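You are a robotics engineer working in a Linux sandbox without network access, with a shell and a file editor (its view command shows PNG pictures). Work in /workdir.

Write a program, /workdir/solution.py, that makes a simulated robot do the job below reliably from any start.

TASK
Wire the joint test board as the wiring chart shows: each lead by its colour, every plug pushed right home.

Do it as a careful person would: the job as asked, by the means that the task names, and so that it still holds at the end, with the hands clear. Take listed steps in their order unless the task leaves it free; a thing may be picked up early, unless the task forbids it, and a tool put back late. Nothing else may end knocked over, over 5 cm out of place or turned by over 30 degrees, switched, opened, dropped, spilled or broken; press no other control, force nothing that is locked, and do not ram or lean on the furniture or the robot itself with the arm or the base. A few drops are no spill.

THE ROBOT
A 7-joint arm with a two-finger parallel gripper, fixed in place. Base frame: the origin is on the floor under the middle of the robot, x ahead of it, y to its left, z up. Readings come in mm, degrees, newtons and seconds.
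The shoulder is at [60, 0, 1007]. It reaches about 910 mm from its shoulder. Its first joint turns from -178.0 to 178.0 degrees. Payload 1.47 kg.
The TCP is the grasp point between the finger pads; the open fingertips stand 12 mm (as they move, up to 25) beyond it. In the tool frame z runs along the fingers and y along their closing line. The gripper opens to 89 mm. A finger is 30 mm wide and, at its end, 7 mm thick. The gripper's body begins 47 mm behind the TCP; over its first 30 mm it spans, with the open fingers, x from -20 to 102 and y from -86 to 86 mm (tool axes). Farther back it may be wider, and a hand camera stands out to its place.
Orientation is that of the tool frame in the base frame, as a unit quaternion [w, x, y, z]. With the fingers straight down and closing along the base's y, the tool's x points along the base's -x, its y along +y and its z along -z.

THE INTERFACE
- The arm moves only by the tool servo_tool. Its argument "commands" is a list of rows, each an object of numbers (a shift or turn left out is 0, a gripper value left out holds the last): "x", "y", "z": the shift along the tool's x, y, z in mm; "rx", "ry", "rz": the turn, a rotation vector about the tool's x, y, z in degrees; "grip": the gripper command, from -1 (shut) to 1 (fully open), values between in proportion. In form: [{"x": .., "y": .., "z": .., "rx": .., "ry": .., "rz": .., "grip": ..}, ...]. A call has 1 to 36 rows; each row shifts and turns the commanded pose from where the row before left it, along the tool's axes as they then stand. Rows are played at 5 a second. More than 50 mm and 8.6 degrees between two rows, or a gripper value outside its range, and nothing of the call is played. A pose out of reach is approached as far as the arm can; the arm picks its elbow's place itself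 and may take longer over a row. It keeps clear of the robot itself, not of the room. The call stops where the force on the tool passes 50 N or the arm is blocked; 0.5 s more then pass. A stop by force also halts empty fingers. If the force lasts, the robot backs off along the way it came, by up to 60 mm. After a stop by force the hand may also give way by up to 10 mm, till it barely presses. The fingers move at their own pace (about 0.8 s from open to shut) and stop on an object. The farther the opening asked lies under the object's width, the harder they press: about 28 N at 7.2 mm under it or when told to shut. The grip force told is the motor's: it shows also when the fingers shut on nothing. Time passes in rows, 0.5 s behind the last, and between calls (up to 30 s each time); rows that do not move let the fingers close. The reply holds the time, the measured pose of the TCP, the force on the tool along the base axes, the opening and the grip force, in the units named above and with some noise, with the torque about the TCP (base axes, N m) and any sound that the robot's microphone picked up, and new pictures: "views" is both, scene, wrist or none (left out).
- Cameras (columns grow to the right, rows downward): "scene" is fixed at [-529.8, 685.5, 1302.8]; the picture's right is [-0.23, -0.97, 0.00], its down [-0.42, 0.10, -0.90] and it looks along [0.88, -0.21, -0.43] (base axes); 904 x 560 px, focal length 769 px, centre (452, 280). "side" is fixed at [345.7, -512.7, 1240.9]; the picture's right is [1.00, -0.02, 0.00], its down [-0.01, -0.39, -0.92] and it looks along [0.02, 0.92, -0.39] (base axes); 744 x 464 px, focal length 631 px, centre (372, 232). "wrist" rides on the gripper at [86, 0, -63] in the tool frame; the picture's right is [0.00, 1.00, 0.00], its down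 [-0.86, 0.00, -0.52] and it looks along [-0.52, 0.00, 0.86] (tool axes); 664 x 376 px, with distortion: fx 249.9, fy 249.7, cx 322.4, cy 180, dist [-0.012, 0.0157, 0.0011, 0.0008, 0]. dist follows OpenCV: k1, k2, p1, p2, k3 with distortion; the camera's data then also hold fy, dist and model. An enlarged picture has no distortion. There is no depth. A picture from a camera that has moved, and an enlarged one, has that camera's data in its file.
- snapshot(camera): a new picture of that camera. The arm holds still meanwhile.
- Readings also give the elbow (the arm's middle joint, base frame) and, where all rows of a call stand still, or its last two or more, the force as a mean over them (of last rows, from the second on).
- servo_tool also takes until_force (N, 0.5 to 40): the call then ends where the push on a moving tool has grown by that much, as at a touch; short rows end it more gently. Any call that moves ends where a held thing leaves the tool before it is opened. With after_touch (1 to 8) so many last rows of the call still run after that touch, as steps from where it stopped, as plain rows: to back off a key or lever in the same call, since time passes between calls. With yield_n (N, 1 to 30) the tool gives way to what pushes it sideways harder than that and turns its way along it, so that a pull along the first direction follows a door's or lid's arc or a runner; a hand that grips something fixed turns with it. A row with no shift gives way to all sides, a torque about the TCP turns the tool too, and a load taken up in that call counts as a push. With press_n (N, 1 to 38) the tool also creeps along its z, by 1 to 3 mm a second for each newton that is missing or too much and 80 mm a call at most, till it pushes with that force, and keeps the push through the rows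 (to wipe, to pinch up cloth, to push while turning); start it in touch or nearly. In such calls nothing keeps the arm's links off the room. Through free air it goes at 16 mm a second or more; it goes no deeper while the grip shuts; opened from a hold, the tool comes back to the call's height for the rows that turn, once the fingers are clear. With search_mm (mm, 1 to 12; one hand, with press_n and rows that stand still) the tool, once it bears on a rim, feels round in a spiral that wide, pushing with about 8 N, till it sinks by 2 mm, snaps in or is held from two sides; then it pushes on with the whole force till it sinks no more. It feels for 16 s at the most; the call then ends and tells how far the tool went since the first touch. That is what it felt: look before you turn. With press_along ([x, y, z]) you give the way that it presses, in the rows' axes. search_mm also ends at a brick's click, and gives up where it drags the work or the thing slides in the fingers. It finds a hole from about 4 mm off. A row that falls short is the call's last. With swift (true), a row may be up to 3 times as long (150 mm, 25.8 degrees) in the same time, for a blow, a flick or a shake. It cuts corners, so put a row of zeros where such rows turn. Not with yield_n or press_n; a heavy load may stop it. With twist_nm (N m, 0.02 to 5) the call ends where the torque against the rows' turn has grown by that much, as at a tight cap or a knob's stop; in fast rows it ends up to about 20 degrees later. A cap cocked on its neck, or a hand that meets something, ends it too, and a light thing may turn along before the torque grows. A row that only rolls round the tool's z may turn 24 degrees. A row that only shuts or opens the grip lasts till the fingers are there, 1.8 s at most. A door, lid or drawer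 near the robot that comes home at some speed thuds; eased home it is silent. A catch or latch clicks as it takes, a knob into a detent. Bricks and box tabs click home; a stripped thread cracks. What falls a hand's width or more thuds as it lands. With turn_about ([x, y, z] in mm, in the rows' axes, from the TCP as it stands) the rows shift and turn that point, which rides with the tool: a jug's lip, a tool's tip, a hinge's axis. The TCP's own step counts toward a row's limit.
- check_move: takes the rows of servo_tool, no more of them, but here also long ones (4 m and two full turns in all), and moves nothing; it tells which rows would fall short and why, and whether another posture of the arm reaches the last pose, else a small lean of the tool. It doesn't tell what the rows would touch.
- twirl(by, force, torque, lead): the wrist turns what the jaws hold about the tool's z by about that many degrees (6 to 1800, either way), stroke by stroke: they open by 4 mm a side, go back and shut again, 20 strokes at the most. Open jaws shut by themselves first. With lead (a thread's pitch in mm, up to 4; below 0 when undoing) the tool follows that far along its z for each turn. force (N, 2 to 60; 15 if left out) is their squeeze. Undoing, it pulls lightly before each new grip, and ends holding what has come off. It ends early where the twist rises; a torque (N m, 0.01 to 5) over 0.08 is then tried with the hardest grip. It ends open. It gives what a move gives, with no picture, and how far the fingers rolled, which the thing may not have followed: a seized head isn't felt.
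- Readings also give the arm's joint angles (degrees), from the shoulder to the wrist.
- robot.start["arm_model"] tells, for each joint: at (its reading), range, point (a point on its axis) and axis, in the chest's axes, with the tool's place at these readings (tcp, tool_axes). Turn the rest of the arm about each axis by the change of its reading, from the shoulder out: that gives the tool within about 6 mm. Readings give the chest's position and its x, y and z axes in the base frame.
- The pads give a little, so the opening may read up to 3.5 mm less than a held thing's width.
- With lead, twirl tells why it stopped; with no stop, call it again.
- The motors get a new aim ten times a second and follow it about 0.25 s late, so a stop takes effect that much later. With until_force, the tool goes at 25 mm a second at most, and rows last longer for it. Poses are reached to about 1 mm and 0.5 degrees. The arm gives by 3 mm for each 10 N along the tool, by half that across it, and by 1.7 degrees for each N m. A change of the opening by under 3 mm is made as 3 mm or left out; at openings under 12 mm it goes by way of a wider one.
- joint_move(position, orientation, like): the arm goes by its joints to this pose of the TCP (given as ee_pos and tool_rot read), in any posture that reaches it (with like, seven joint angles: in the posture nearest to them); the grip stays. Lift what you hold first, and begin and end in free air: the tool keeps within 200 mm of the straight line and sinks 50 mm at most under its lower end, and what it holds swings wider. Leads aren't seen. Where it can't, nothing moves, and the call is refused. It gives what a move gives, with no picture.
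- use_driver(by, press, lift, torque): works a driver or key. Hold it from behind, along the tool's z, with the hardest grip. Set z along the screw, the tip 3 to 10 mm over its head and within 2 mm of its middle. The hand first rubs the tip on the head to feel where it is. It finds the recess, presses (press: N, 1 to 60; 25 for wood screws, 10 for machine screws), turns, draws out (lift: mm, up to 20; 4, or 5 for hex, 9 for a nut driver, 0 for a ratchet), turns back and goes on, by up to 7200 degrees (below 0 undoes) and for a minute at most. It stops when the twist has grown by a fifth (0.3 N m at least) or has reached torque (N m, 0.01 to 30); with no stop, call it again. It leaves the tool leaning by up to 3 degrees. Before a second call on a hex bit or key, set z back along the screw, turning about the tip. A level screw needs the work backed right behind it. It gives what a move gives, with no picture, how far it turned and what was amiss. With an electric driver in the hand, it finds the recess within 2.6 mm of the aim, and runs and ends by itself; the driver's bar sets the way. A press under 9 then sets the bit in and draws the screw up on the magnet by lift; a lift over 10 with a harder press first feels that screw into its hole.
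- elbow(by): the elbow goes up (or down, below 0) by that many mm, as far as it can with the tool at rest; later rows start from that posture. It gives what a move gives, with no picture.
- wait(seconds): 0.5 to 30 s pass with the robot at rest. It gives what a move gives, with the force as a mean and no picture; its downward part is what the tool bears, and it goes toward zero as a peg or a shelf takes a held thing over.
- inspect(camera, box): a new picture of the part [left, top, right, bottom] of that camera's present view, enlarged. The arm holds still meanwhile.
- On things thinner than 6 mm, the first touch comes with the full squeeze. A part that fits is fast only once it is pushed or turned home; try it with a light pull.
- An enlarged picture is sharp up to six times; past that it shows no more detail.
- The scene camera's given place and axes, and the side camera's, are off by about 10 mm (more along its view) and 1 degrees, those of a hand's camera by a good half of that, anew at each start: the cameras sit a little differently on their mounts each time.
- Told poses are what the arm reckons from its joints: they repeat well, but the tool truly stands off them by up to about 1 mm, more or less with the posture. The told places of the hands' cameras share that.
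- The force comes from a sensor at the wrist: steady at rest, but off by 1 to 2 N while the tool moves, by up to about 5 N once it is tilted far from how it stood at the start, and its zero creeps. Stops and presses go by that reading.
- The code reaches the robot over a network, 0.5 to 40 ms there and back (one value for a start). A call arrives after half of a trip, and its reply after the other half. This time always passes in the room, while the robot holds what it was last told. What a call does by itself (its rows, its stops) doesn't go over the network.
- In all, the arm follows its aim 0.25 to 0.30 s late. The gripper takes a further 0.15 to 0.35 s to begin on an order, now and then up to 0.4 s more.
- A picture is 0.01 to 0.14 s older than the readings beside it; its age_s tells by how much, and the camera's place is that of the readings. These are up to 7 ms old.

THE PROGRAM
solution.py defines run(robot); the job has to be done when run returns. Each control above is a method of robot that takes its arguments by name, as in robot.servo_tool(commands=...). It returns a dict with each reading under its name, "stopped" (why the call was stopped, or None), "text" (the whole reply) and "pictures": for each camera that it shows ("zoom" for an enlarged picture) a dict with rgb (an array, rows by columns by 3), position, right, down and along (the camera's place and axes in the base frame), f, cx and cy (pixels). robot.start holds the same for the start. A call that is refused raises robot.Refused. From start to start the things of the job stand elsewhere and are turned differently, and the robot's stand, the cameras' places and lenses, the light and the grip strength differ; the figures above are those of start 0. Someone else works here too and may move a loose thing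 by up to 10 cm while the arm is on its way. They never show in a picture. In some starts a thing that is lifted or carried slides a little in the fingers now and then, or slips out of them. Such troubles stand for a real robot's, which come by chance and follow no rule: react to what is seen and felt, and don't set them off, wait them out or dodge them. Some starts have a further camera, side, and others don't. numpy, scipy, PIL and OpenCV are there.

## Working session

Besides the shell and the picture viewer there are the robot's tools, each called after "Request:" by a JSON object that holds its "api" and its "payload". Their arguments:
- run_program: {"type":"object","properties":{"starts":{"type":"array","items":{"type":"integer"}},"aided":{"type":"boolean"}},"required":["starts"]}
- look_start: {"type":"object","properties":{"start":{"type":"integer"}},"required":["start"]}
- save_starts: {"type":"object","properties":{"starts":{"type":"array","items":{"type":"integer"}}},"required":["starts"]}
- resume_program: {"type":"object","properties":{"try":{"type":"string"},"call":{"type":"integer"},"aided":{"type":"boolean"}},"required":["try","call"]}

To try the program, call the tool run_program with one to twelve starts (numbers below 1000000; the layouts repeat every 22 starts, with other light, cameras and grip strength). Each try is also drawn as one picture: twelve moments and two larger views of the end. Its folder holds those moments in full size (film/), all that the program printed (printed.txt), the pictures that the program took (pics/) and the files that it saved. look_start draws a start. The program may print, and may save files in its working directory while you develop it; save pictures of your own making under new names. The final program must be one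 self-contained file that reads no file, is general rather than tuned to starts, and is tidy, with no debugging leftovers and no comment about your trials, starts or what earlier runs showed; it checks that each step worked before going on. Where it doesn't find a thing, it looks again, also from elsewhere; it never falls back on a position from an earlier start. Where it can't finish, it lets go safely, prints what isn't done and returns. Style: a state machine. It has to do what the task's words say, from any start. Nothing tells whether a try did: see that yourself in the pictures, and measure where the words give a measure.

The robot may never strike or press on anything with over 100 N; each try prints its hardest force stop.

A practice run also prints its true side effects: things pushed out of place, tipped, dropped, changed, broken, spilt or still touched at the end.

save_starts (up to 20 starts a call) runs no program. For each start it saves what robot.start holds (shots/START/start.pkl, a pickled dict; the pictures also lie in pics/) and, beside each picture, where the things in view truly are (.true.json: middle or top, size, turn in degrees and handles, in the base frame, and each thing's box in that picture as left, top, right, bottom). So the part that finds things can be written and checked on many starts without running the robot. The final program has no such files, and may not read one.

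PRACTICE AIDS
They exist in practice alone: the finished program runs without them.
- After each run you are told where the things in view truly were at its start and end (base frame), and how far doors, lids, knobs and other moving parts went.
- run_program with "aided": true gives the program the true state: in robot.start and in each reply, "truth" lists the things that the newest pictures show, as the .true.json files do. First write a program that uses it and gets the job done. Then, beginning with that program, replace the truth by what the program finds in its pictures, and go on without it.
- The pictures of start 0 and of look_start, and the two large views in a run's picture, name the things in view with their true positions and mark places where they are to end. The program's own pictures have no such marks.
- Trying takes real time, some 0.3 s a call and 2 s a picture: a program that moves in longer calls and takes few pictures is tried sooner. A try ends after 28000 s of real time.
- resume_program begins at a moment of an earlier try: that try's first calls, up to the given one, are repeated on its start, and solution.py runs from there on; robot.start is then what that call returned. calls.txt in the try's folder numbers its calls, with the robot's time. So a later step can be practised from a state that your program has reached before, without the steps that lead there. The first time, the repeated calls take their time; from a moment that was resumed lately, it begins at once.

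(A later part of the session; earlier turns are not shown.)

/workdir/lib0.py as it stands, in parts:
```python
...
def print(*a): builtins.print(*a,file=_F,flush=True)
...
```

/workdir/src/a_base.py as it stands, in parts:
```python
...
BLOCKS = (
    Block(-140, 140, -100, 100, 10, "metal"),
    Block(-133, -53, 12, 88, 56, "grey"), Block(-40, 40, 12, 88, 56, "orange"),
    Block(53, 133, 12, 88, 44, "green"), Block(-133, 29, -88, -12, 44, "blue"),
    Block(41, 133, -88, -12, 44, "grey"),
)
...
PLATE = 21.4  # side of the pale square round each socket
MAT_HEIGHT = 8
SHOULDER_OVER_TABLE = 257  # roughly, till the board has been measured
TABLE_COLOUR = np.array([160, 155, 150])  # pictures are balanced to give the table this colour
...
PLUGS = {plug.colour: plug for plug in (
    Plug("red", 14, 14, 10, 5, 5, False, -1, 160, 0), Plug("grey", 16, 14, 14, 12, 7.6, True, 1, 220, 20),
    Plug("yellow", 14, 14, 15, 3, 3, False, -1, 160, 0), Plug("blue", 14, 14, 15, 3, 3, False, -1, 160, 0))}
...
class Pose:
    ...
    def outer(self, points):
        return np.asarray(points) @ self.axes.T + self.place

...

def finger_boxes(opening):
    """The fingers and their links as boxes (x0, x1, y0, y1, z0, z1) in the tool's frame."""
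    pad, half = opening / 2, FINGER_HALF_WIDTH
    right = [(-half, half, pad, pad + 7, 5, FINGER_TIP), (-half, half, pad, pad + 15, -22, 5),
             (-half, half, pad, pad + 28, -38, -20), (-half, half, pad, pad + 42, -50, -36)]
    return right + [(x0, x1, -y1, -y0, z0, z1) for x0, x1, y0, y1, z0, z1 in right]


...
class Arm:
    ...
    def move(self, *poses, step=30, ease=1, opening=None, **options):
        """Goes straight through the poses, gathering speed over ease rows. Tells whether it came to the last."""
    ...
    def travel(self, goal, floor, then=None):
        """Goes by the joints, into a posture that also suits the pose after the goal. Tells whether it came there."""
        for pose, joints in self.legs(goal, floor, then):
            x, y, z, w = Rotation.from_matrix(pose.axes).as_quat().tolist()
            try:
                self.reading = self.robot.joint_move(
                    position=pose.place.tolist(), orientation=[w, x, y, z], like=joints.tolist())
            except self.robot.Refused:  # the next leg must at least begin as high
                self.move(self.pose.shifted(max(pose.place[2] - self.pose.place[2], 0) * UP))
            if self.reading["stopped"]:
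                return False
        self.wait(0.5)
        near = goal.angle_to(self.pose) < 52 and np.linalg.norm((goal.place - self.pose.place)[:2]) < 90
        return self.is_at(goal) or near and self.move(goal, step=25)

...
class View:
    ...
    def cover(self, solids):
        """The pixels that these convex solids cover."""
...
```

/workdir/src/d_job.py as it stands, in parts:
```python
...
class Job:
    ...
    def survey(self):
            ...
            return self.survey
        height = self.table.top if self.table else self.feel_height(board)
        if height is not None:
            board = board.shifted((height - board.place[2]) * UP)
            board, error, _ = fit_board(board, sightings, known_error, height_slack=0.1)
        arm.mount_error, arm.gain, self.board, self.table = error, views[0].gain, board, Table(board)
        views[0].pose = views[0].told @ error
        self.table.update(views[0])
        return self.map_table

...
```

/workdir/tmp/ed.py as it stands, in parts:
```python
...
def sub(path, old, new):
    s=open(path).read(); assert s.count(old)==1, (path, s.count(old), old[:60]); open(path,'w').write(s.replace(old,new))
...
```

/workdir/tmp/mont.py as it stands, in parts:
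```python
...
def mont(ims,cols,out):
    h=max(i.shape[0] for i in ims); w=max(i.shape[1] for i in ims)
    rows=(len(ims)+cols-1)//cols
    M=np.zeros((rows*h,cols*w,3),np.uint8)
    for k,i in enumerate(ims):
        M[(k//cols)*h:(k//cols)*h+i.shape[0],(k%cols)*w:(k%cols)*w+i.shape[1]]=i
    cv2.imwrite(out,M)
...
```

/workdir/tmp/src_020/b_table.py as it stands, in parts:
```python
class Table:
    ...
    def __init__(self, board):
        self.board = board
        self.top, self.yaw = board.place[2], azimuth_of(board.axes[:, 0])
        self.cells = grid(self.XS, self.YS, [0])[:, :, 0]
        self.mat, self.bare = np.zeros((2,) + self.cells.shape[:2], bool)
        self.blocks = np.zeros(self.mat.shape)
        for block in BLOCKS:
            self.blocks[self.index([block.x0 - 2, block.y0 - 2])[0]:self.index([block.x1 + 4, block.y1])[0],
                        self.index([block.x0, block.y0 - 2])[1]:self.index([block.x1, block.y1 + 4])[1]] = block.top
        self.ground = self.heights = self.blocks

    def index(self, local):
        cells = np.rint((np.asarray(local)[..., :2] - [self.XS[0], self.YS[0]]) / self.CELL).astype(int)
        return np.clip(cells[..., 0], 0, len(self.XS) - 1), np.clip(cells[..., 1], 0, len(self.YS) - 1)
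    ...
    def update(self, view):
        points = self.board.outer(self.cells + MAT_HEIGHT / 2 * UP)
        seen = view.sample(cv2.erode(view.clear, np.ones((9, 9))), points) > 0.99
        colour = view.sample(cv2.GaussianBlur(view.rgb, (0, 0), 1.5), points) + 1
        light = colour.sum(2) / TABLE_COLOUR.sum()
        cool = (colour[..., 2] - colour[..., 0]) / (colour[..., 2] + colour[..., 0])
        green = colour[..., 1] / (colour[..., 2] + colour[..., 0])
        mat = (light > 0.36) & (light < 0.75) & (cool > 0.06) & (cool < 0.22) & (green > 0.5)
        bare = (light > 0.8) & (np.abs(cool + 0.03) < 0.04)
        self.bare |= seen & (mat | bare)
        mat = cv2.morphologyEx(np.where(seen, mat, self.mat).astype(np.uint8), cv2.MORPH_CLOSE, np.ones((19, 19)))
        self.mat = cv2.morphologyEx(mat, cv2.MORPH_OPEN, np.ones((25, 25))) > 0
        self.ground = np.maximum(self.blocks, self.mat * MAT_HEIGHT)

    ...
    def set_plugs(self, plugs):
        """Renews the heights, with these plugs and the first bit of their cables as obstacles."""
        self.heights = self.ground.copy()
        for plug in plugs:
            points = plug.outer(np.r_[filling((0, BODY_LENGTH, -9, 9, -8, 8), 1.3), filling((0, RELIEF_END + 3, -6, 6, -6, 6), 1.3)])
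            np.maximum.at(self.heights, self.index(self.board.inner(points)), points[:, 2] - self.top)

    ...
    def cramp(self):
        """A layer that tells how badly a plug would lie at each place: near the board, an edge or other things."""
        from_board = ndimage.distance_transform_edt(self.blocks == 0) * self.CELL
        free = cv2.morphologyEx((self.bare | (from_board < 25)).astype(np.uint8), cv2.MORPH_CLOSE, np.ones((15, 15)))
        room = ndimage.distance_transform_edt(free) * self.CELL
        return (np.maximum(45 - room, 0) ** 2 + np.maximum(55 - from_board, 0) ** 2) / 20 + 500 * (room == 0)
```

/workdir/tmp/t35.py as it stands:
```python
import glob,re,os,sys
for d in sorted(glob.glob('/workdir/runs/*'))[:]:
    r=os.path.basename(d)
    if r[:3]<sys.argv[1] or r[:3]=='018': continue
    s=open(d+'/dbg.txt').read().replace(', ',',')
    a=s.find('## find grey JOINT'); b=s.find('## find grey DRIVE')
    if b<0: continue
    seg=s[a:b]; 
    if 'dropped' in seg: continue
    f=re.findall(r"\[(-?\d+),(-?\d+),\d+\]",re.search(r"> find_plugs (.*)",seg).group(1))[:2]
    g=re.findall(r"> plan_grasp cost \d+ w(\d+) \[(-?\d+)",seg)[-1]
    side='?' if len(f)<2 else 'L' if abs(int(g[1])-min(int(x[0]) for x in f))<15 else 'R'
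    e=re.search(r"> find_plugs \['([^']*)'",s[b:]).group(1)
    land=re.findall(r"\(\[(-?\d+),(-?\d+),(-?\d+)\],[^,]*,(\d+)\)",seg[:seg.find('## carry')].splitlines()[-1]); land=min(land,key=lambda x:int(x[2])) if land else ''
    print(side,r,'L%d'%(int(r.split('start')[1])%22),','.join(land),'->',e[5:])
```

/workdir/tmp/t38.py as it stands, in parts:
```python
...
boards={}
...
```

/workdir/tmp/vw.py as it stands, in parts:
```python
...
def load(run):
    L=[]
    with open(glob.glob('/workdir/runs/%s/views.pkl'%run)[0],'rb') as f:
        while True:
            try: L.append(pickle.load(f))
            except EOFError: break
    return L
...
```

View /workdir/start0/pics/000_scene.png

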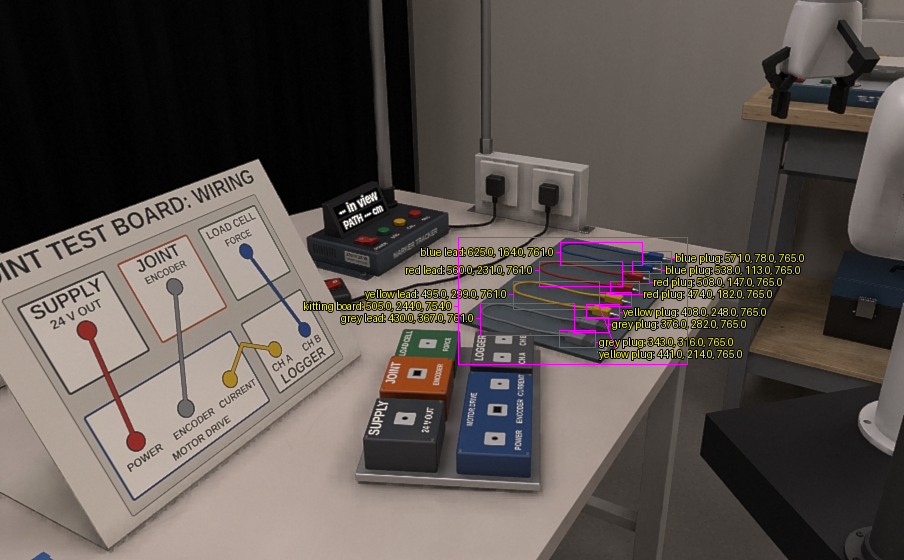

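Request:
{"api": "run_program", "payload": {"starts": [66,82,69,80], "aided": true}}

```text
start 66: the program ran to its end; ended at 655 s after 314 calls; force stops 0; side effects: none; picture: runs/022_start66/film.png
truly, at the start (base frame, mm): red lead middle [560.0, 231.0, 761.0]; red plug middle [474.0, 182.0, 765.0], turned -46.0 degrees; red plug middle [508.0, 147.0, 765.0], turned -46.0 degrees; grey lead middle [430.0, 367.0, 761.0]; grey plug middle [343.0, 316.0, 765.0], turned -46.0 degrees; grey plug middle [376.0, 281.0, 765.0], turned -46.0 degrees; yellow lead middle [495.0, 298.0, 761.0]; yellow plug middle [408.0, 248.0, 765.0], turned -46.0 degrees; yellow plug middle [441.0, 213.0, 765.0], turned -46.0 degrees; blue lead middle [626.0, 163.0, 761.0]; blue plug middle [538.0, 112.0, 765.0], turned -46.0 degrees; blue plug middle [571.0, 78.0, 765.0], turned -46.0 degrees; joint test board middle [232.0, 514.0, 777.0], turned -19.0 degrees
truly, at the end (base frame, mm): red lead middle [560.0, 231.0, 761.0]; red plug middle [474.0, 182.0, 765.0], turned -46.0 degrees; red plug middle [508.0, 147.0, 765.0], turned -46.0 degrees; grey lead middle [282.0, 517.0, 800.0]; grey plug middle [397.0, 460.0, 760.0], turned -18.0 degrees; grey plug middle [249.0, 561.0, 817.0], turned -20.0 degrees; yellow lead middle [495.0, 298.0, 761.0]; yellow plug middle [408.0, 248.0, 765.0], turned -46.0 degrees; yellow plug middle [441.0, 213.0, 765.0], turned -46.0 degrees; blue lead middle [626.0, 163.0, 761.0]; blue plug middle [538.0, 112.0, 765.0], turned -46.0 degrees; blue plug middle [571.0, 78.0, 765.0], turned -46.0 degrees; violet test lamp cord middle [650.0, 392.0, 756.0]; kitting board middle [505.0, 244.0, 754.0], turned -46.0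 degrees; tracker power switch middle [704.0, 562.0, 800.0], turned to -7.0 degrees (shut -7.0, open 7.0); log key middle [739.0, 527.0, 798.0], slid to -0.0 (shut 0.0, open 5.0)
truly, parts that move: test lamp switch turns from -7 (shut) to 7 (open) degrees: 7 at the start, 7 to 7 on the way, 7 at the end; tracker power switch turns from -7 (shut) to 7 (open) degrees: -7 at the start, -7 to -7 on the way, -7 at the end; log key slides from 0 (shut) to 5 (open) mm: -0 at the start, -0 to -0 on the way, -0 at the end
t 654.6 survey:None@30 unplug:grey@140 unplug:grey@212 unplug:grey@293 unplug:grey@368 unplug:grey@447 unplug:grey@522 unplug:grey@601 unplug:grey@655

start 82: the program ran to its end; ended at 695 s after 339 calls; force stops 0; side effects: none; picture: runs/022_start82/film.png
truly, at the start (base frame, mm): red lead middle [618.0, 244.0, 761.0]; red plug middle [533.0, 194.0, 765.0], turned -45.0 degrees; red plug middle [567.0, 160.0, 765.0], turned -45.0 degrees; grey lead middle [486.0, 379.0, 761.0]; grey plug middle [400.0, 327.0, 765.0], turned -45.0 degrees; grey plug middle [434.0, 293.0, 765.0], turned -45.0 degrees; yellow lead middle [552.0, 311.0, 761.0]; yellow plug middle [466.0, 260.0, 765.0], turned -45.0 degrees; yellow plug middle [499.0, 226.0, 765.0], turned -45.0 degrees; blue lead middle [685.0, 178.0, 761.0]; blue plug middle [598.0, 126.0, 765.0], turned -45.0 degrees; blue plug middle [631.0, 92.0, 765.0], turned -45.0 degrees; joint test board middle [308.0, 536.0, 777.0], turned -22.0 degrees; kitting board middle [564.0, 257.0, 754.0], turned -45.0 degrees
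truly, at the end (base frame, mm): red lead middle [618.0, 244.0, 761.0]; red plug middle [533.0, 194.0, 765.0], turned -45.0 degrees; red plug middle [567.0, 160.0, 765.0], turned -45.0 degrees; grey lead middle [402.0, 527.0, 805.0]; grey plug middle [543.0, 488.0, 757.0], turned 87.0 degrees; grey plug middle [327.0, 582.0, 817.0], turned -23.0 degrees; yellow lead middle [552.0, 311.0, 761.0]; yellow plug middle [466.0, 260.0, 765.0], turned -45.0 degrees; yellow plug middle [499.0, 226.0, 765.0], turned -45.0 degrees; blue lead middle [685.0, 178.0, 761.0]; blue plug middle [598.0, 126.0, 765.0], turned -45.0 degrees; blue plug middle [631.0, 92.0, 765.0], turned -45.0 degrees; violet test lamp cord middle [721.0, 393.0, 756.0]; kitting board middle [564.0, 257.0, 754.0], turned -45.0 degrees; tracker power switch middle [774.0, 563.0, 800.0], turned to -7.0 degrees (shut -7.0, open 7.0); log key middle [809.0, 527.0, 798.0], slid to -0.0 (shut 0.0, open 5.0)
truly, parts that move: test lamp switch turns from -7 (shut) to 7 (open) degrees: 7 at the start, 7 to 7 on the way, 7 at the end; tracker power switch turns from -7 (shut) to 7 (open) degrees: -7 at the start, -7 to -7 on the way, -7 at the end; log key slides from 0 (shut) to 5 (open) mm: -0 at the start, -0 to -0 on the way, -0 at the end
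t 695.2 survey:None@34 unplug:grey@174 unplug:grey@249 unplug:grey@331 unplug:grey@406 unplug:grey@485 unplug:grey@562 unplug:grey@642 unplug:grey@695

start 69: the program ran to its end; ended at 721 s after 346 calls; force stops 0; side effects: none; picture: runs/022_start69/film.png
truly, at the start (base frame, mm): red lead middle [619.0, 275.0, 761.0]; red plug middle [530.0, 233.0, 765.0], turned -51.0 degrees; red plug middle [560.0, 196.0, 765.0], turned -51.0 degrees; grey lead middle [501.0, 421.0, 761.0]; grey plug middle [410.0, 378.0, 765.0], turned -51.0 degrees; grey plug middle [440.0, 340.0, 765.0], turned -51.0 degrees; yellow lead middle [560.0, 347.0, 761.0]; yellow plug middle [469.0, 304.0, 765.0], turned -51.0 degrees; yellow plug middle [499.0, 267.0, 765.0], turned -51.0 degrees; blue lead middle [679.0, 202.0, 761.0]; blue plug middle [587.0, 159.0, 765.0], turned -51.0 degrees; blue plug middle [617.0, 121.0, 765.0], turned -51.0 degrees; joint test board middle [263.0, 572.0, 777.0], turned -44.0 degrees
truly, at the end (base frame, mm): red lead middle [619.0, 275.0, 761.0]; red plug middle [530.0, 233.0, 765.0], turned -51.0 degrees; red plug middle [560.0, 196.0, 765.0], turned -51.0 degrees; grey lead middle [342.0, 536.0, 819.0]; grey plug middle [460.0, 479.0, 761.0], turned 79.0 degrees; grey plug middle [297.0, 608.0, 817.0], turned -44.0 degrees; yellow lead middle [560.0, 347.0, 761.0]; yellow plug middle [469.0, 304.0, 765.0], turned -51.0 degrees; yellow plug middle [499.0, 267.0, 765.0], turned -51.0 degrees; blue lead middle [679.0, 202.0, 761.0]; blue plug middle [587.0, 159.0, 765.0], turned -51.0 degrees; blue plug middle [617.0, 121.0, 765.0], turned -51.0 degrees; kitting board middle [566.0, 292.0, 754.0], turned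 -51.0 degrees; violet test lamp cord middle [721.0, 463.0, 756.0]; violet test lamp plug middle [848.0, 269.0, 825.0], turned -135.0 degrees; tracker power switch middle [774.0, 633.0, 800.0], turned to -7.0 degrees (shut -7.0, open 7.0)
truly, parts that move: test lamp switch turns from -7 (shut) to 7 (open) degrees: 7 at the start, 7 to 7 on the way, 7 at the end; tracker power switch turns from -7 (shut) to 7 (open) degrees: -7 at the start, -7 to -7 on the way, -7 at the end
t 721.0 survey:None@33 unplug:grey@148 unplug:grey@228 unplug:grey@338 unplug:grey@420 unplug:grey@501 unplug:grey@582 unplug:grey@665 unplug:grey@721

start 80: the program ran to its end; ended at 699 s after 337 calls; force stops 0; side effects: none; picture: runs/022_start80/film.png
truly, at the start (base frame, mm): red lead middle [691.0, 286.0, 761.0]; red plug middle [606.0, 236.0, 765.0], turned -45.0 degrees; red plug middle [640.0, 202.0, 765.0], turned -45.0 degrees; grey lead middle [559.0, 420.0, 761.0]; grey plug middle [473.0, 368.0, 765.0], turned -45.0 degrees; grey plug middle [506.0, 334.0, 765.0], turned -45.0 degrees; yellow lead middle [625.0, 353.0, 761.0]; yellow plug middle [538.0, 301.0, 765.0], turned -45.0 degrees; yellow plug middle [572.0, 267.0, 765.0], turned -45.0 degrees; blue lead middle [758.0, 220.0, 761.0]; blue plug middle [671.0, 168.0, 765.0], turned -45.0 degrees; blue plug middle [705.0, 134.0, 765.0], turned -45.0 degrees; joint test board middle [358.0, 599.0, 777.0], turned -43.0 degrees
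truly, at the end (base frame, mm): red lead middle [691.0, 286.0, 761.0]; red plug middle [606.0, 236.0, 765.0], turned -45.0 degrees; red plug middle [640.0, 202.0, 765.0], turned -45.0 degrees; grey lead middle [420.0, 559.0, 814.0]; grey plug middle [535.0, 499.0, 760.0], turned 77.0 degrees; grey plug middle [392.0, 635.0, 817.0], turned -43.0 degrees; yellow lead middle [625.0, 352.0, 761.0]; yellow plug middle [538.0, 301.0, 765.0], turned -46.0 degrees; yellow plug middle [572.0, 267.0, 765.0], turned -45.0 degrees; blue lead middle [758.0, 220.0, 761.0]; blue plug middle [671.0, 168.0, 765.0], turned -45.0 degrees; blue plug middle [705.0, 134.0, 765.0], turned -45.0 degrees; kitting board middle [636.0, 298.0, 754.0], turned -45.0 degrees; violet test lamp cord middle [791.0, 463.0, 756.0]; violet test lamp plug middle [919.0, 269.0, 825.0], turned -135.0 degrees; tracker power switch middle [845.0, 633.0, 800.0], turned to -7.0 degrees (shut -7.0, open 7.0)
truly, parts that move: test lamp switch turns from -7 (shut) to 7 (open) degrees: 7 at the start, 7 to 7 on the way, 7 at the end; tracker power switch turns from -7 (shut) to 7 (open) degrees: -7 at the start, -7 to -7 on the way, -7 at the end; log key slides from 0 (shut) to 5 (open) mm: -0 at the start, -0 to -0 on the way, -0 at the end
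t 699.5 survey:None@32 unplug:grey@148 unplug:grey@232 unplug:grey@314 unplug:grey@397 unplug:grey@477 unplug:grey@560 unplug:grey@643 unplug:grey@700
```

```bash
cd /workdir && for r in runs/022_*; do echo $r; grep -E "RESULT|find_plugs|plan_grasp" $r/dbg.txt | awk '/find_plugs/{f=$0; n=0} /plan_grasp/{if(n==0)g=$0; n++} /RESULT/{print substr($0,1,120); print "      ", substr(f,16,110), "|", substr(g,16,90)}'; done
```

```text
runs/022_start66
RESULT (-18, 220, None) [([206, 3, 15], 68.0, 90), ([1, 49, 67], -20.0, 0)]
        ['0.84 [206, 3, 16] az178 lean2 roll-120'] |  cost 33 w14 [206, 3, 16] az178 lean2 roll-10 theta 28 depth -0.0
RESULT (0, 205, 90) [([217, 52, 8], 99.0, 83), ([1, 49, 67], -20.0, 0)]
        ['0.89 [217, 52, 10] az-152 lean5 roll-104'] |  cost 19 w14 [217, 52, 10] az-152 lean5 roll-4 theta 28 depth 1.5
RESULT (-28, 225, None) [([230, 38, 8], 86.0, 84), ([1, 49, 67], -19.0, 0)]
        ['0.92 [230, 39, 7] az-165 lean7 roll-2'] |  cost 6 w16 [230, 39, 7] az-165 lean7 roll-2 theta 28 depth 1.5
RESULT (8, 200, 90) [([227, 93, 10], 95.0, 75), ([1, 49, 67], -19.0, 0)]
        ['0.84 [227, 94, 9] az-155 lean18 roll-1'] |  cost 3 w16 [227, 94, 9] az-155 lean18 roll-1 theta 28 depth 6.0
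RESULT (-8, 220, 45) [([173, 2, 10], -20.0, 82), ([1, 49, 67], -19.0, 0)]
        ['0.82 [172, 2, 11] az177 lean11 roll-102'] |  cost 15 w14 [172, 2, 11] az177 lean11 roll-2 theta 28 depth 6.0
RESULT (-15, 215, 90) [([193, -33, 16], 133.0, 92), ([1, 49, 67], -20.0, 0)]
        ['0.81 [192, -33, 16] az153 lean-0 roll-104'] |  cost 22 w14 [192, -33, 16] az153 lean-0 roll-4 theta 24 depth 1.5
RESULT (-8, 200, None) [([169, 2, 10], -20.0, 82), ([1, 49, 67], -20.0, 0)]
        ['0.84 [168, 2, 11] az176 lean14 roll-102'] |  cost 15 w14 [168, 2, 11] az176 lean14 roll-2 theta 28 depth 6.0
RESULT (-8, 240, 90) [([174, 3, 10], -18.0, 82), ([1, 49, 67], -20.0, 0)]
        ['0.77 [172, 3, 13] az-180 lean5 roll-106'] |  cost 22 w14 [172, 3, 13] az-180 lean5 roll-6 theta 24 depth 3.0
runs/022_start69
RESULT (-18, 220, None) [([195, 6, 8], 42.0, 83), ([-1, 49, 67], -45.0, 1)]
        ['0.86 [195, 6, 10] az175 lean6 roll172'] |  cost 5 w16 [195, 6, 10] az175 lean6 roll2 theta 28 depth 4.5
RESULT (0, 205, 90) [([207, 84, 11], 77.0, 72), ([-1, 49, 67], -45.0, 0)]
        ['0.86 [208, 84, 12] az-149 lean16 roll-0'] |  cost 0 w16 [208, 84, 12] az-149 lean16 roll-0 theta 28 depth 6.0
RESULT (-28, 225, None) [([193, -24, 15], 25.0, 59), ([-1, 50, 67], -44.0, 1)]
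        ['0.87 [194, -24, 16] az158 lean29 roll-8'] |  cost 3 w16 [194, -24, 16] az158 lean29 roll-8 theta 28 depth 6.0
RESULT (8, 200, 90) [([207, 81, 11], 80.0, 73), ([-1, 49, 67], -45.0, 0)]
        ['0.84 [208, 81, 11] az-146 lean16 roll178'] |  cost 1 w16 [208, 81, 11] az-146 lean16 roll-2 theta 28 depth 6.0
RESULT (-8, 220, 45) [([166, 10, 10], -36.0, 82), ([-1, 49, 67], -45.0, 0)]
        ['0.76 [168, 9, 11] az-174 lean9 roll-104'] |  cost 30 w14 [168, 9, 11] az-174 lean9 roll-4 theta 20 depth 3.0
RESULT (-15, 215, 90) [([195, 18, 9], 54.0, 81), ([-1, 49, 67], -44.0, 0)]
        ['0.89 [196, 18, 11] az-172 lean6 roll-8'] |  cost 5 w16 [196, 18, 11] az-172 lean6 roll-8 theta 28 depth 3.0
RESULT (-8, 200, None) [([168, 0, 11], 16.0, 83), ([-1, 50, 67], -45.0, 0)]
        ['0.91 [169, 0, 13] az178 lean9 roll-108'] |  cost 20 w14 [169, 0, 13] az178 lean9 roll-8 theta 28 depth 3.0
RESULT (-8, 240, 90) [([205, 70, 11], 79.0, 71), ([-1, 49, 67], -44.0, 0)]
        ['0.90 [206, 70, 12] az-147 lean17 roll4'] |  cost 1 w16 [206, 70, 12] az-147 lean17 roll4 theta 28 depth 6.0
runs/022_start80
RESULT (-18, 220, None) [([194, 2, 9], -43.0, 84), ([0, 49, 67], -43.0, 0)]
        ['0.89 [194, 2, 11] az177 lean12 roll-97'] |  cost 16 w14 [194, 2, 11] az177 lean12 roll3 theta 28 depth 6.0
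RESULT (0, 205, 90) [([206, 35, 12], 67.0, 90), ([0, 49, 67], -43.0, 0)]
        ['0.85 [207, 35, 12] az-163 lean6 roll171', '0.60 [4, 50, 62] az-159 lean-28 roll7'] |  cost 4 w16 [207, 35, 12] az-163 lean6 roll1 theta 28 depth 6.0
RESULT (-28, 225, None) [([195, -6, 15], 60.0, 61), ([0, 49, 67], -43.0, 0)]
        ['0.88 [196, -5, 15] az-166 lean29 roll-1'] |  cost 0 w16 [196, -5, 15] az-166 lean29 roll-1 theta 28 depth 6.0
RESULT (8, 200, 90) [([192, 52, 10], 85.0, 75), ([0, 49, 67], -43.0, 0)]
        ['0.88 [192, 53, 10] az-142 lean16 roll-2'] |  cost 1 w16 [192, 53, 10] az-142 lean16 roll-2 theta 28 depth 6.0
RESULT (-8, 220, 45) [([195, -5, 15], 62.0, 61), ([-1, 50, 67], -43.0, 0)]
        ['0.79 [196, -4, 15] az-165 lean30 roll175'] |  cost 2 w16 [196, -4, 15] az-165 lean30 roll-5 theta 28 depth 6.0
RESULT (-15, 215, 90) [([190, 138, 10], 102.0, 75), ([0, 49, 67], -43.0, 0)]
        ['0.82 [190, 138, 10] az-126 lean16 roll175'] |  cost 13 w16 [190, 138, 10] az-126 lean16 roll5 theta 34 depth 6.0
RESULT (-8, 200, None) [([199, 65, 10], 88.0, 75), ([-1, 50, 67], -43.0, 0)]
        ['0.89 [200, 67, 12] az-138 lean9 roll-94'] |  cost 13 w14 [200, 67, 12] az-138 lean9 roll-4 theta 28 depth 4.5
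RESULT (-8, 240, 90) [([197, 46, 10], 77.0, 75), ([0, 49, 67], -43.0, 0)]
        ['0.90 [197, 46, 10] az-150 lean14 roll1'] |  cost 0 w16 [197, 46, 10] az-150 lean14 roll1 theta 28 depth 6.0
runs/022_start82
RESULT (-18, 220, None) [([161, 231, 8], 132.0, 86), ([-1, 48, 67], -23.0, 1)]
        [] |  cost 8 w16 [209, -178, 16] az66 lean2 roll3 theta 28 depth -0.0
RESULT (0, 205, 90) [([158, 64, 8], -158.0, 86), ([-2, 48, 67], -22.0, 1)]
        ['0.85 [159, 65, 8] az131 lean11 roll-102'] |  None
RESULT (-28, 225, None) [([263, 59, 7], 62.0, 88), ([-1, 48, 67], -22.0, 0)]
        ['0.90 [266, 60, 6] az175 lean6 roll6'] |  cost 14 w16 [266, 60, 6] az175 lean6 roll-4 theta 28 depth 0.0
RESULT (8, 200, 90) [([173, 97, 7], -138.0, 90), ([-1, 48, 67], -23.0, 0)]
        ['0.89 [173, 98, 7] az154 lean-5 roll-9'] |  None
RESULT (-8, 220, 45) [([260, 88, 7], 73.0, 88), ([-1, 48, 67], -22.0, 1)]
        ['0.91 [261, 89, 6] az-175 lean6 roll-4'] |  cost 11 w16 [261, 89, 6] az-175 lean6 roll-4 theta 28 depth -0.0
RESULT (-15, 215, 90) [([187, 13, 9], -166.0, 98), ([-1, 48, 67], -23.0, 0)]
        ['0.89 [187, 15, 11] az127 lean-15 roll-109', '0.56 [123, 84, 51] az175 lean-6 roll-89'] |  None
RESULT (-8, 200, None) [([177, 12, 10], -11.0, 82), ([-1, 48, 67], -23.0, 0)]
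        ['0.83 [178, 13, 11] az-169 lean12 roll-92'] |  cost 11 w14 [178, 13, 11] az-169 lean12 roll-2 theta 28 depth 6.0
RESULT (-8, 240, 90) [([235, 44, 7], 87.0, 90), ([-1, 48, 67], -23.0, 1)]
        ['0.87 [235, 45, 10] az-160 lean-7 roll-98'] |  cost 37 w14 [235, 45, 10] az-160 lean-7 roll2 theta 16 depth -1.5
```

```bash
cd /workdir && python3 - <<'E'
import json,glob,numpy as np
for s in range(22):
    fs=sorted(glob.glob(f'shots/{s}/pics/*.true.json'))
    things={}
    for f in fs:
        d=json.load(open(f))
        d=d if isinstance(d,list) else d.get('things',d)
        for t in d: things.setdefault(t['name'],t)
    b=things.get('joint test board'); k=things.get('kitting board')
    def rel(t):
        if not t: return None
        c=np.array(t.get('centre') or t.get('top'))[:2]-np.array(b['centre'])[:2]
        a=np.radians(45); return np.round([c[0]*np.cos(a)-c[1]*np.sin(a), c[0]*np.sin(a)+c[1]*np.cos(a)]).astype(int).tolist()
    ch=[t for n,t in things.items() if 'chart' in n]
    print(s, b and b.get('yaw'), 'mat',rel(k), k and k.get('yaw'), 'chart', [(rel(c),c.get('yaw'),c.get('size')) for c in ch], 'sw', rel(things.get('test lamp switch')))
E
cat tmp/ed.py; cat tmp/s2.sh
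```

```text
A,B,C,D,L=['/workdir/src/'+f for f in ('a_base.py','b_table.py','c_plugs.py','d_job.py','dev_log.py')]
def sub(path, old, new):
    s=open(path).read(); assert s.count(old)==1, (path, s.count(old), old[:60]); open(path,'w').write(s.replace(old,new))
def span(path, a, b, new):
    s=open(path).read(); i=s.index(a); j=s.index(b,i) if b else len(s); open(path,'w').write(s[:i]+new+s[j:])
#!/bin/bash
# s2.sh RUNPREFIX [GREP]: compact summaries
for d in /workdir/runs/$1_*; do python3 /workdir/tmp/sm.py $(basename $d) | grep -E "^==|${2:-.}" | grep -v '^SURVEY$' | sed -E 's/F\[([^;]*);[^F+]*\] \+/F[\1] +/; s/S:\[[^]]*\] //g; s/\+3 \+4 //g; s/d-0.0/d0/; s/\.0\b//g' | cut -c1-${3:-200}; doneTraceback (most recent call last):
  File "<stdin>", line 15, in <module>
  File "<stdin>", line 12, in rel
TypeError: 'NoneType' object is not subscriptable
```

```bash
cd /workdir && ls shots | tr '\n' ' '; ls shots/0 shots/0/pics; python3 - <<'E'
import json,glob,numpy as np
for f in sorted(glob.glob('shots/0/pics/*.true.json')):
    d=json.load(open(f)); print(f, type(d)); 
    d=d if isinstance(d,list) else d.get('things',d)
    print([t['name'] for t in d])
print(d[0])
E
python3 -c "
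import pickle;d=pickle.load(open('/workdir/tmp/boards.pkl','rb'));print(type(d)); print({k:v for k,v in list(d.items())[:2]} if isinstance(d,dict) else d[:2])"; cat tmp/t38.py | head -40
```

```text
0 1 10 11 12 13 14 15 16 17 18 19 2 20 21 3 4 5 6 7 8 9 shots/0:
pics
start.pkl

shots/0/pics:
000_scene.json
000_scene.png
000_scene.true.json
000_side.json
000_side.png
000_side.true.json
000_wrist.json
000_wrist.png
000_wrist.true.json
shots/0/pics/000_scene.true.json <class 'dict'>
['red lead', 'red plug', 'red plug', 'grey lead', 'grey plug', 'grey plug', 'yellow lead', 'yellow plug', 'yellow plug', 'blue lead', 'blue plug', 'blue plug', 'kitting board']
shots/0/pics/000_side.true.json <class 'dict'>
['red lead', 'red plug', 'red plug', 'grey lead', 'grey plug', 'grey plug', 'yellow lead', 'yellow plug', 'yellow plug', 'blue lead', 'blue plug', 'blue plug', 'kitting board']
shots/0/pics/000_wrist.true.json <class 'dict'>
['red lead', 'red plug', 'red plug', 'grey lead', 'grey plug', 'grey plug', 'yellow lead', 'yellow plug', 'yellow plug', 'blue lead', 'blue plug', 'blue plug', 'kitting board']
{'name': 'red lead', 'centre': [560.0, 231.0, 761.0], 'corners': [[611.0, 254.0, 760.0], [590.0, 283.0, 760.0], [490.0, 197.0, 765.0], [523.0, 162.0, 765.0]], 'top_z': 765.0, 'box': [484, 133, 546, 201]}
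<class 'dict'>
{0: (array([[ 0.94330848,  0.33191733,  0.        ],
       [-0.33191733,  0.94330848,  0.        ],
       [ 0.        ,  0.        ,  1.        ]]), array([232.25782094, 514.70078401, 750.49794947])), 12: (array([[ 0.37064755,  0.9287736 ,  0.        ],
       [-0.9287736 ,  0.37064755,  0.        ],
       [ 0.        ,  0.        ,  1.        ]]), array([115.92655032, 585.13071604, 749.89916211]))}
import sys,pickle,numpy as np,glob,os,json
from vw import load
G={}; exec(open('/workdir/src/a_base.py').read(),G); globals().update(G)
np.set_printoptions(precision=0,suppress=True,linewidth=200)
boards={}
for d in sorted(glob.glob('/workdir/runs/0[12]*')):
    run=os.path.basename(d); n=int(run.split('start')[1])%22
    if run[:3]>='015' and run[:3]!='018': boards[n]=load(run)[-1]['board']
pickle.dump(boards,open('boards.pkl','wb'))
names=set()
for n in range(22):
    T={}
    for f in glob.glob(f'/workdir/shots/{n}/pics/*.true.json'):
        j=json.load(open(f)); j=j if isinstance(j,list) else j.get('things',j)
        for t in j: T[t['name']]=t
    for r in glob.glob('/workdir/runs/0[12]*'):
        if int(r.split('start')[1])%22==n and r.split('/')[-1][:3]>='019':
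            for f in glob.glob(r+'/pics/*.true.json')[:6]:
                for t in json.load(open(f)): T.setdefault(t['name'],t)
    if n==0: print([(k,{a:b for a,b in t.items() if a not in('name','box','handles')}) for k,t in T.items() if 'chart' in k or 'switch' in k or 'lamp' in k])
    names|=set(T)
    if n not in boards: continue
    b=Pose(*boards[n]); out=[]
    for k in ('wiring chart','test lamp switch','violet test lamp'):
        if k in T:
            t=T[k]; p=Pose(turn(UP,t.get('yaw',0)),t['centre'])
            if k=='wiring chart' and 'size' in t:
                s=np.array(t['size'])/2; C=b.inner(p.outer([[s[0],-s[1],0],[s[0],s[1],0],[-s[0],-s[1],0]]))[:,:2]; out+=list(C)
            else: out.append(b.inner(t['centre'])[:2])
    print(n,'yaw %.0f'%azimuth_of(b.axes[:,0]),*out)
print(names)
```

```bash
cd /workdir/tmp && python3 t38.py 2>&1 | cut -c1-260
```

```text
[]
0 yaw -19
1 yaw -40
2 yaw -42
3 yaw -44
4 yaw -62
5 yaw -35
7 yaw -59
8 yaw -30
10 yaw -39
11 yaw -37
12 yaw -68
14 yaw -42
15 yaw -35
16 yaw -22
17 yaw -48
18 yaw -33
19 yaw -39
20 yaw -60
21 yaw -55
{'yellow lead', 'yellow plug', 'violet test lamp cord', 'blue lead', 'joint test board', 'grey plug', 'kitting board', 'violet test lamp plug', 'blue plug', 'red plug', 'tracker power switch', 'red lead', 'grey lead'}
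```

```bash
cd /workdir/tmp && rm -rf src_021 && cp -r ../src src_021 && python3 - <<'E'
from ed import *
sub(A, 'True, 1, 220, 20)', 'True, 1, 220, 28)')
sub(A, '''MAT_HEIGHT = 8
''', '''REAR_LINE = 125  # behind it stand the chart and the instruments
MAT_HEIGHT = 8
''')
sub(A, 'self.move(goal, step=25)', 'self.move(goal, step=25, until_force=12)')
sub(B, '''        self.ground = self.heights = self.blocks
''', '''        self.ground = self.heights = self.blocks
        behind = self.cells[..., 1] - REAR_LINE - 0.45 * np.maximum(self.cells[..., 0] - BLOCKS[0].x1, 0)
        self.rear = np.clip(2 * behind, 0, 280)  # a slope that the hand stays above
''')
sub(B, '''        self.mat = cv2.morphologyEx(mat, cv2.MORPH_OPEN, np.ones((25, 25))) > 0
''', '''        core = cv2.morphologyEx(mat, cv2.MORPH_OPEN, np.ones((25, 25)))
        self.mat = (mat & cv2.dilate(core, np.ones((17, 17)))) > 0
''')
sub(B, 'self.heights = self.ground.copy()', 'self.heights = np.maximum(self.ground, self.rear)')
sub(B, 'free = cv2.morphologyEx((self.bare | (from_board < 25)).astype(np.uint8), cv2.MORPH_CLOSE, np.ones((15, 15)))\n        room = ndimage.distance_transform_edt(free) * self.CELL',
 'free = cv2.morphologyEx((self.bare | (from_board < 25)).astype(np.uint8), cv2.MORPH_CLOSE, np.ones((15, 15)))\n        room = ndimage.distance_transform_edt(free * (self.rear == 0)) * self.CELL')
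E
cat vw.py | head -30; grep -n "def \|^[a-zA-Z]" t35.py | head -20
```

```text
import pickle,cv2,sys,glob,numpy as np
sys.path.insert(0,'/workdir/tmp'); from mont import mont
def load(run):
    L=[]
    with open(glob.glob('/workdir/runs/%s/views.pkl'%run)[0],'rb') as f:
        while True:
            try: L.append(pickle.load(f))
            except EOFError: break
    return L
if __name__=='__main__':
    cols=int(sys.argv[1]); W=int(sys.argv[2]); ims=[]
    for a in sys.argv[3:]:
        run,sel=a.split(':'); L=load(run)
        idx=[i for i,d in enumerate(L) if d['state']==sel] if sel.isalpha() else eval('['+sel+']')
        for i in idx:
            d=L[i]; im=cv2.imdecode(d['png'],1)[...,::-1]; im=cv2.resize(im,(W,W*376//664),interpolation=cv2.INTER_AREA).copy()
            cv2.putText(im,'%s %d %s %s'%(run[-8:],i,d['state'],d['colour']),(3,12),0,0.45,(0,255,255),1); ims.append(im)
    mont(ims,cols,'/workdir/tmp/m1.png')
1:import glob,re,os,sys
2:for d in sorted(glob.glob('/workdir/runs/*'))[:]:
```

```bash
cd /workdir/tmp && cat > t39.py <<'E'
import sys,pickle,numpy as np,glob,os,cv2
from vw import load
from mont import mont
def mod(d):
    G={}; exec(open(d+'/a_base.py').read()+open(d+'/b_table.py').read(),G); return G
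O,N=mod('/workdir/tmp/src_021'),mod('/workdir/src')
def view(G,d):
    P=G['Pose']; rgb=cv2.imdecode(d['png'],1)
    ax,pl=d['told']; pic=dict(rgb=rgb,right=ax[:,0],down=ax[:,1],along=ax[:,2],position=pl,f=d['f'],cx=d['centre'][0],cy=d['centre'][1])
    v=G['View'](pic,P(*d['err']),d['gain']); tool=P(*d['tool'])
    v.clear[v.cover([tool.outer(G['corners'](b)) for b in G['finger_boxes'](d['width'])])]=0
    return v
ims=[]
for run in sys.argv[1:]:
    L=load(run); out=[]
    for G in (O,N):
        T=G['Table'](G['Pose'](*L[-1]['board']))
        for d in L:
            if d['state'] in('map_table','find'): T.update(view(G,d))
            if d['state']=='find' and d['socket']=='FORCE': last=T.mat.copy()
        out.append(T.mat)
    im=np.dstack([out[0],out[1],T.blocks>0]).astype(np.uint8)*255; im[...,2]|=(T.rear>0).astype(np.uint8)*120
    im=im.transpose(1,0,2)[::-1][60:420,150:620].copy(); cv2.putText(im,run,(3,14),0,.5,(255,255,255),1); ims.append(im)
mont(ims,3,'/workdir/tmp/m1.png')
E
python3 t39.py 021_start56 021_start60 021_start44 021_start33 021_start64 021_start51
```

```text
(no output)
```

View /workdir/tmp/m1.png

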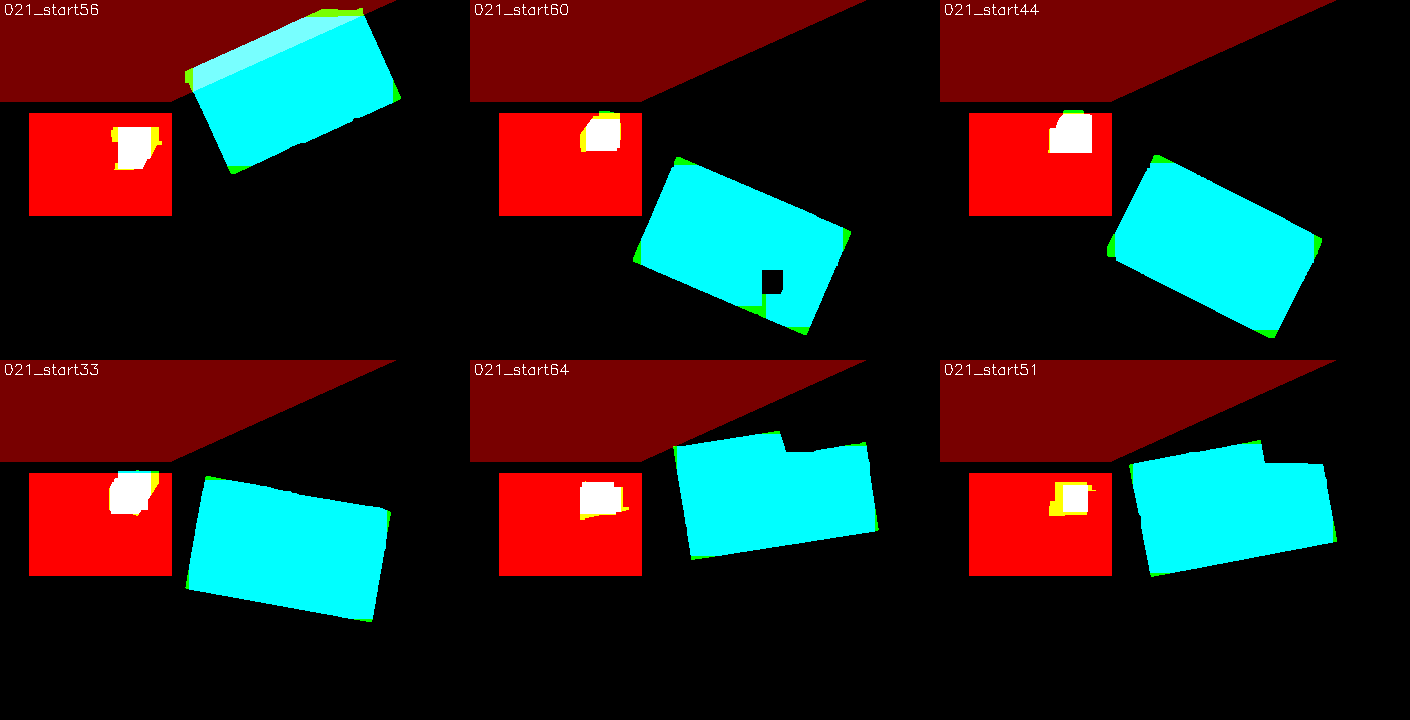

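```bash
cd /workdir/tmp && python3 - <<'E'
from ed import *
sub(B, '''        self.ground = self.heights = self.blocks
        behind = self.cells[..., 1] - REAR_LINE - 0.45 * np.maximum(self.cells[..., 0] - BLOCKS[0].x1, 0)
        self.rear = np.clip(2 * behind, 0, 280)  # a slope that the hand stays above
''', '''        self.ground = self.heights = self.blocks
        self.front = self.cells[..., 1] < REAR_LINE + 0.45 * np.maximum(self.cells[..., 0] - BLOCKS[0].x1, 0)
''')
sub(B, '''        """Renews the heights, with these plugs and the first bit of their cables as obstacles."""
        self.heights = np.maximum(self.ground, self.rear)
''', '''        """Renews the heights, with these plugs as obstacles, and a steep slope for what stands at the rear."""
        rear = 2 * self.CELL * ndimage.distance_transform_edt(~(self.front | self.mat))
        self.heights = np.maximum(self.ground, np.minimum(rear, CHART_HEIGHT))
''')
sub(B, 'free * (self.rear == 0)', 'free & (self.front | self.mat)')
sub(A, '''REAR_LINE = 125  # behind it stand the chart and the instruments
''', '''REAR_LINE, CHART_HEIGHT = 125, 270  # behind that line stand the chart and the instruments
''')
E
cd /workdir && ./mk.sh dev_log.py && cd tmp && SEED=1 N=0 timeout 500 python3 smoke.py 2>&1 | tail -5
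```

```text
t 516.1999999999903 survey:None@26 pick:yellow@286
```

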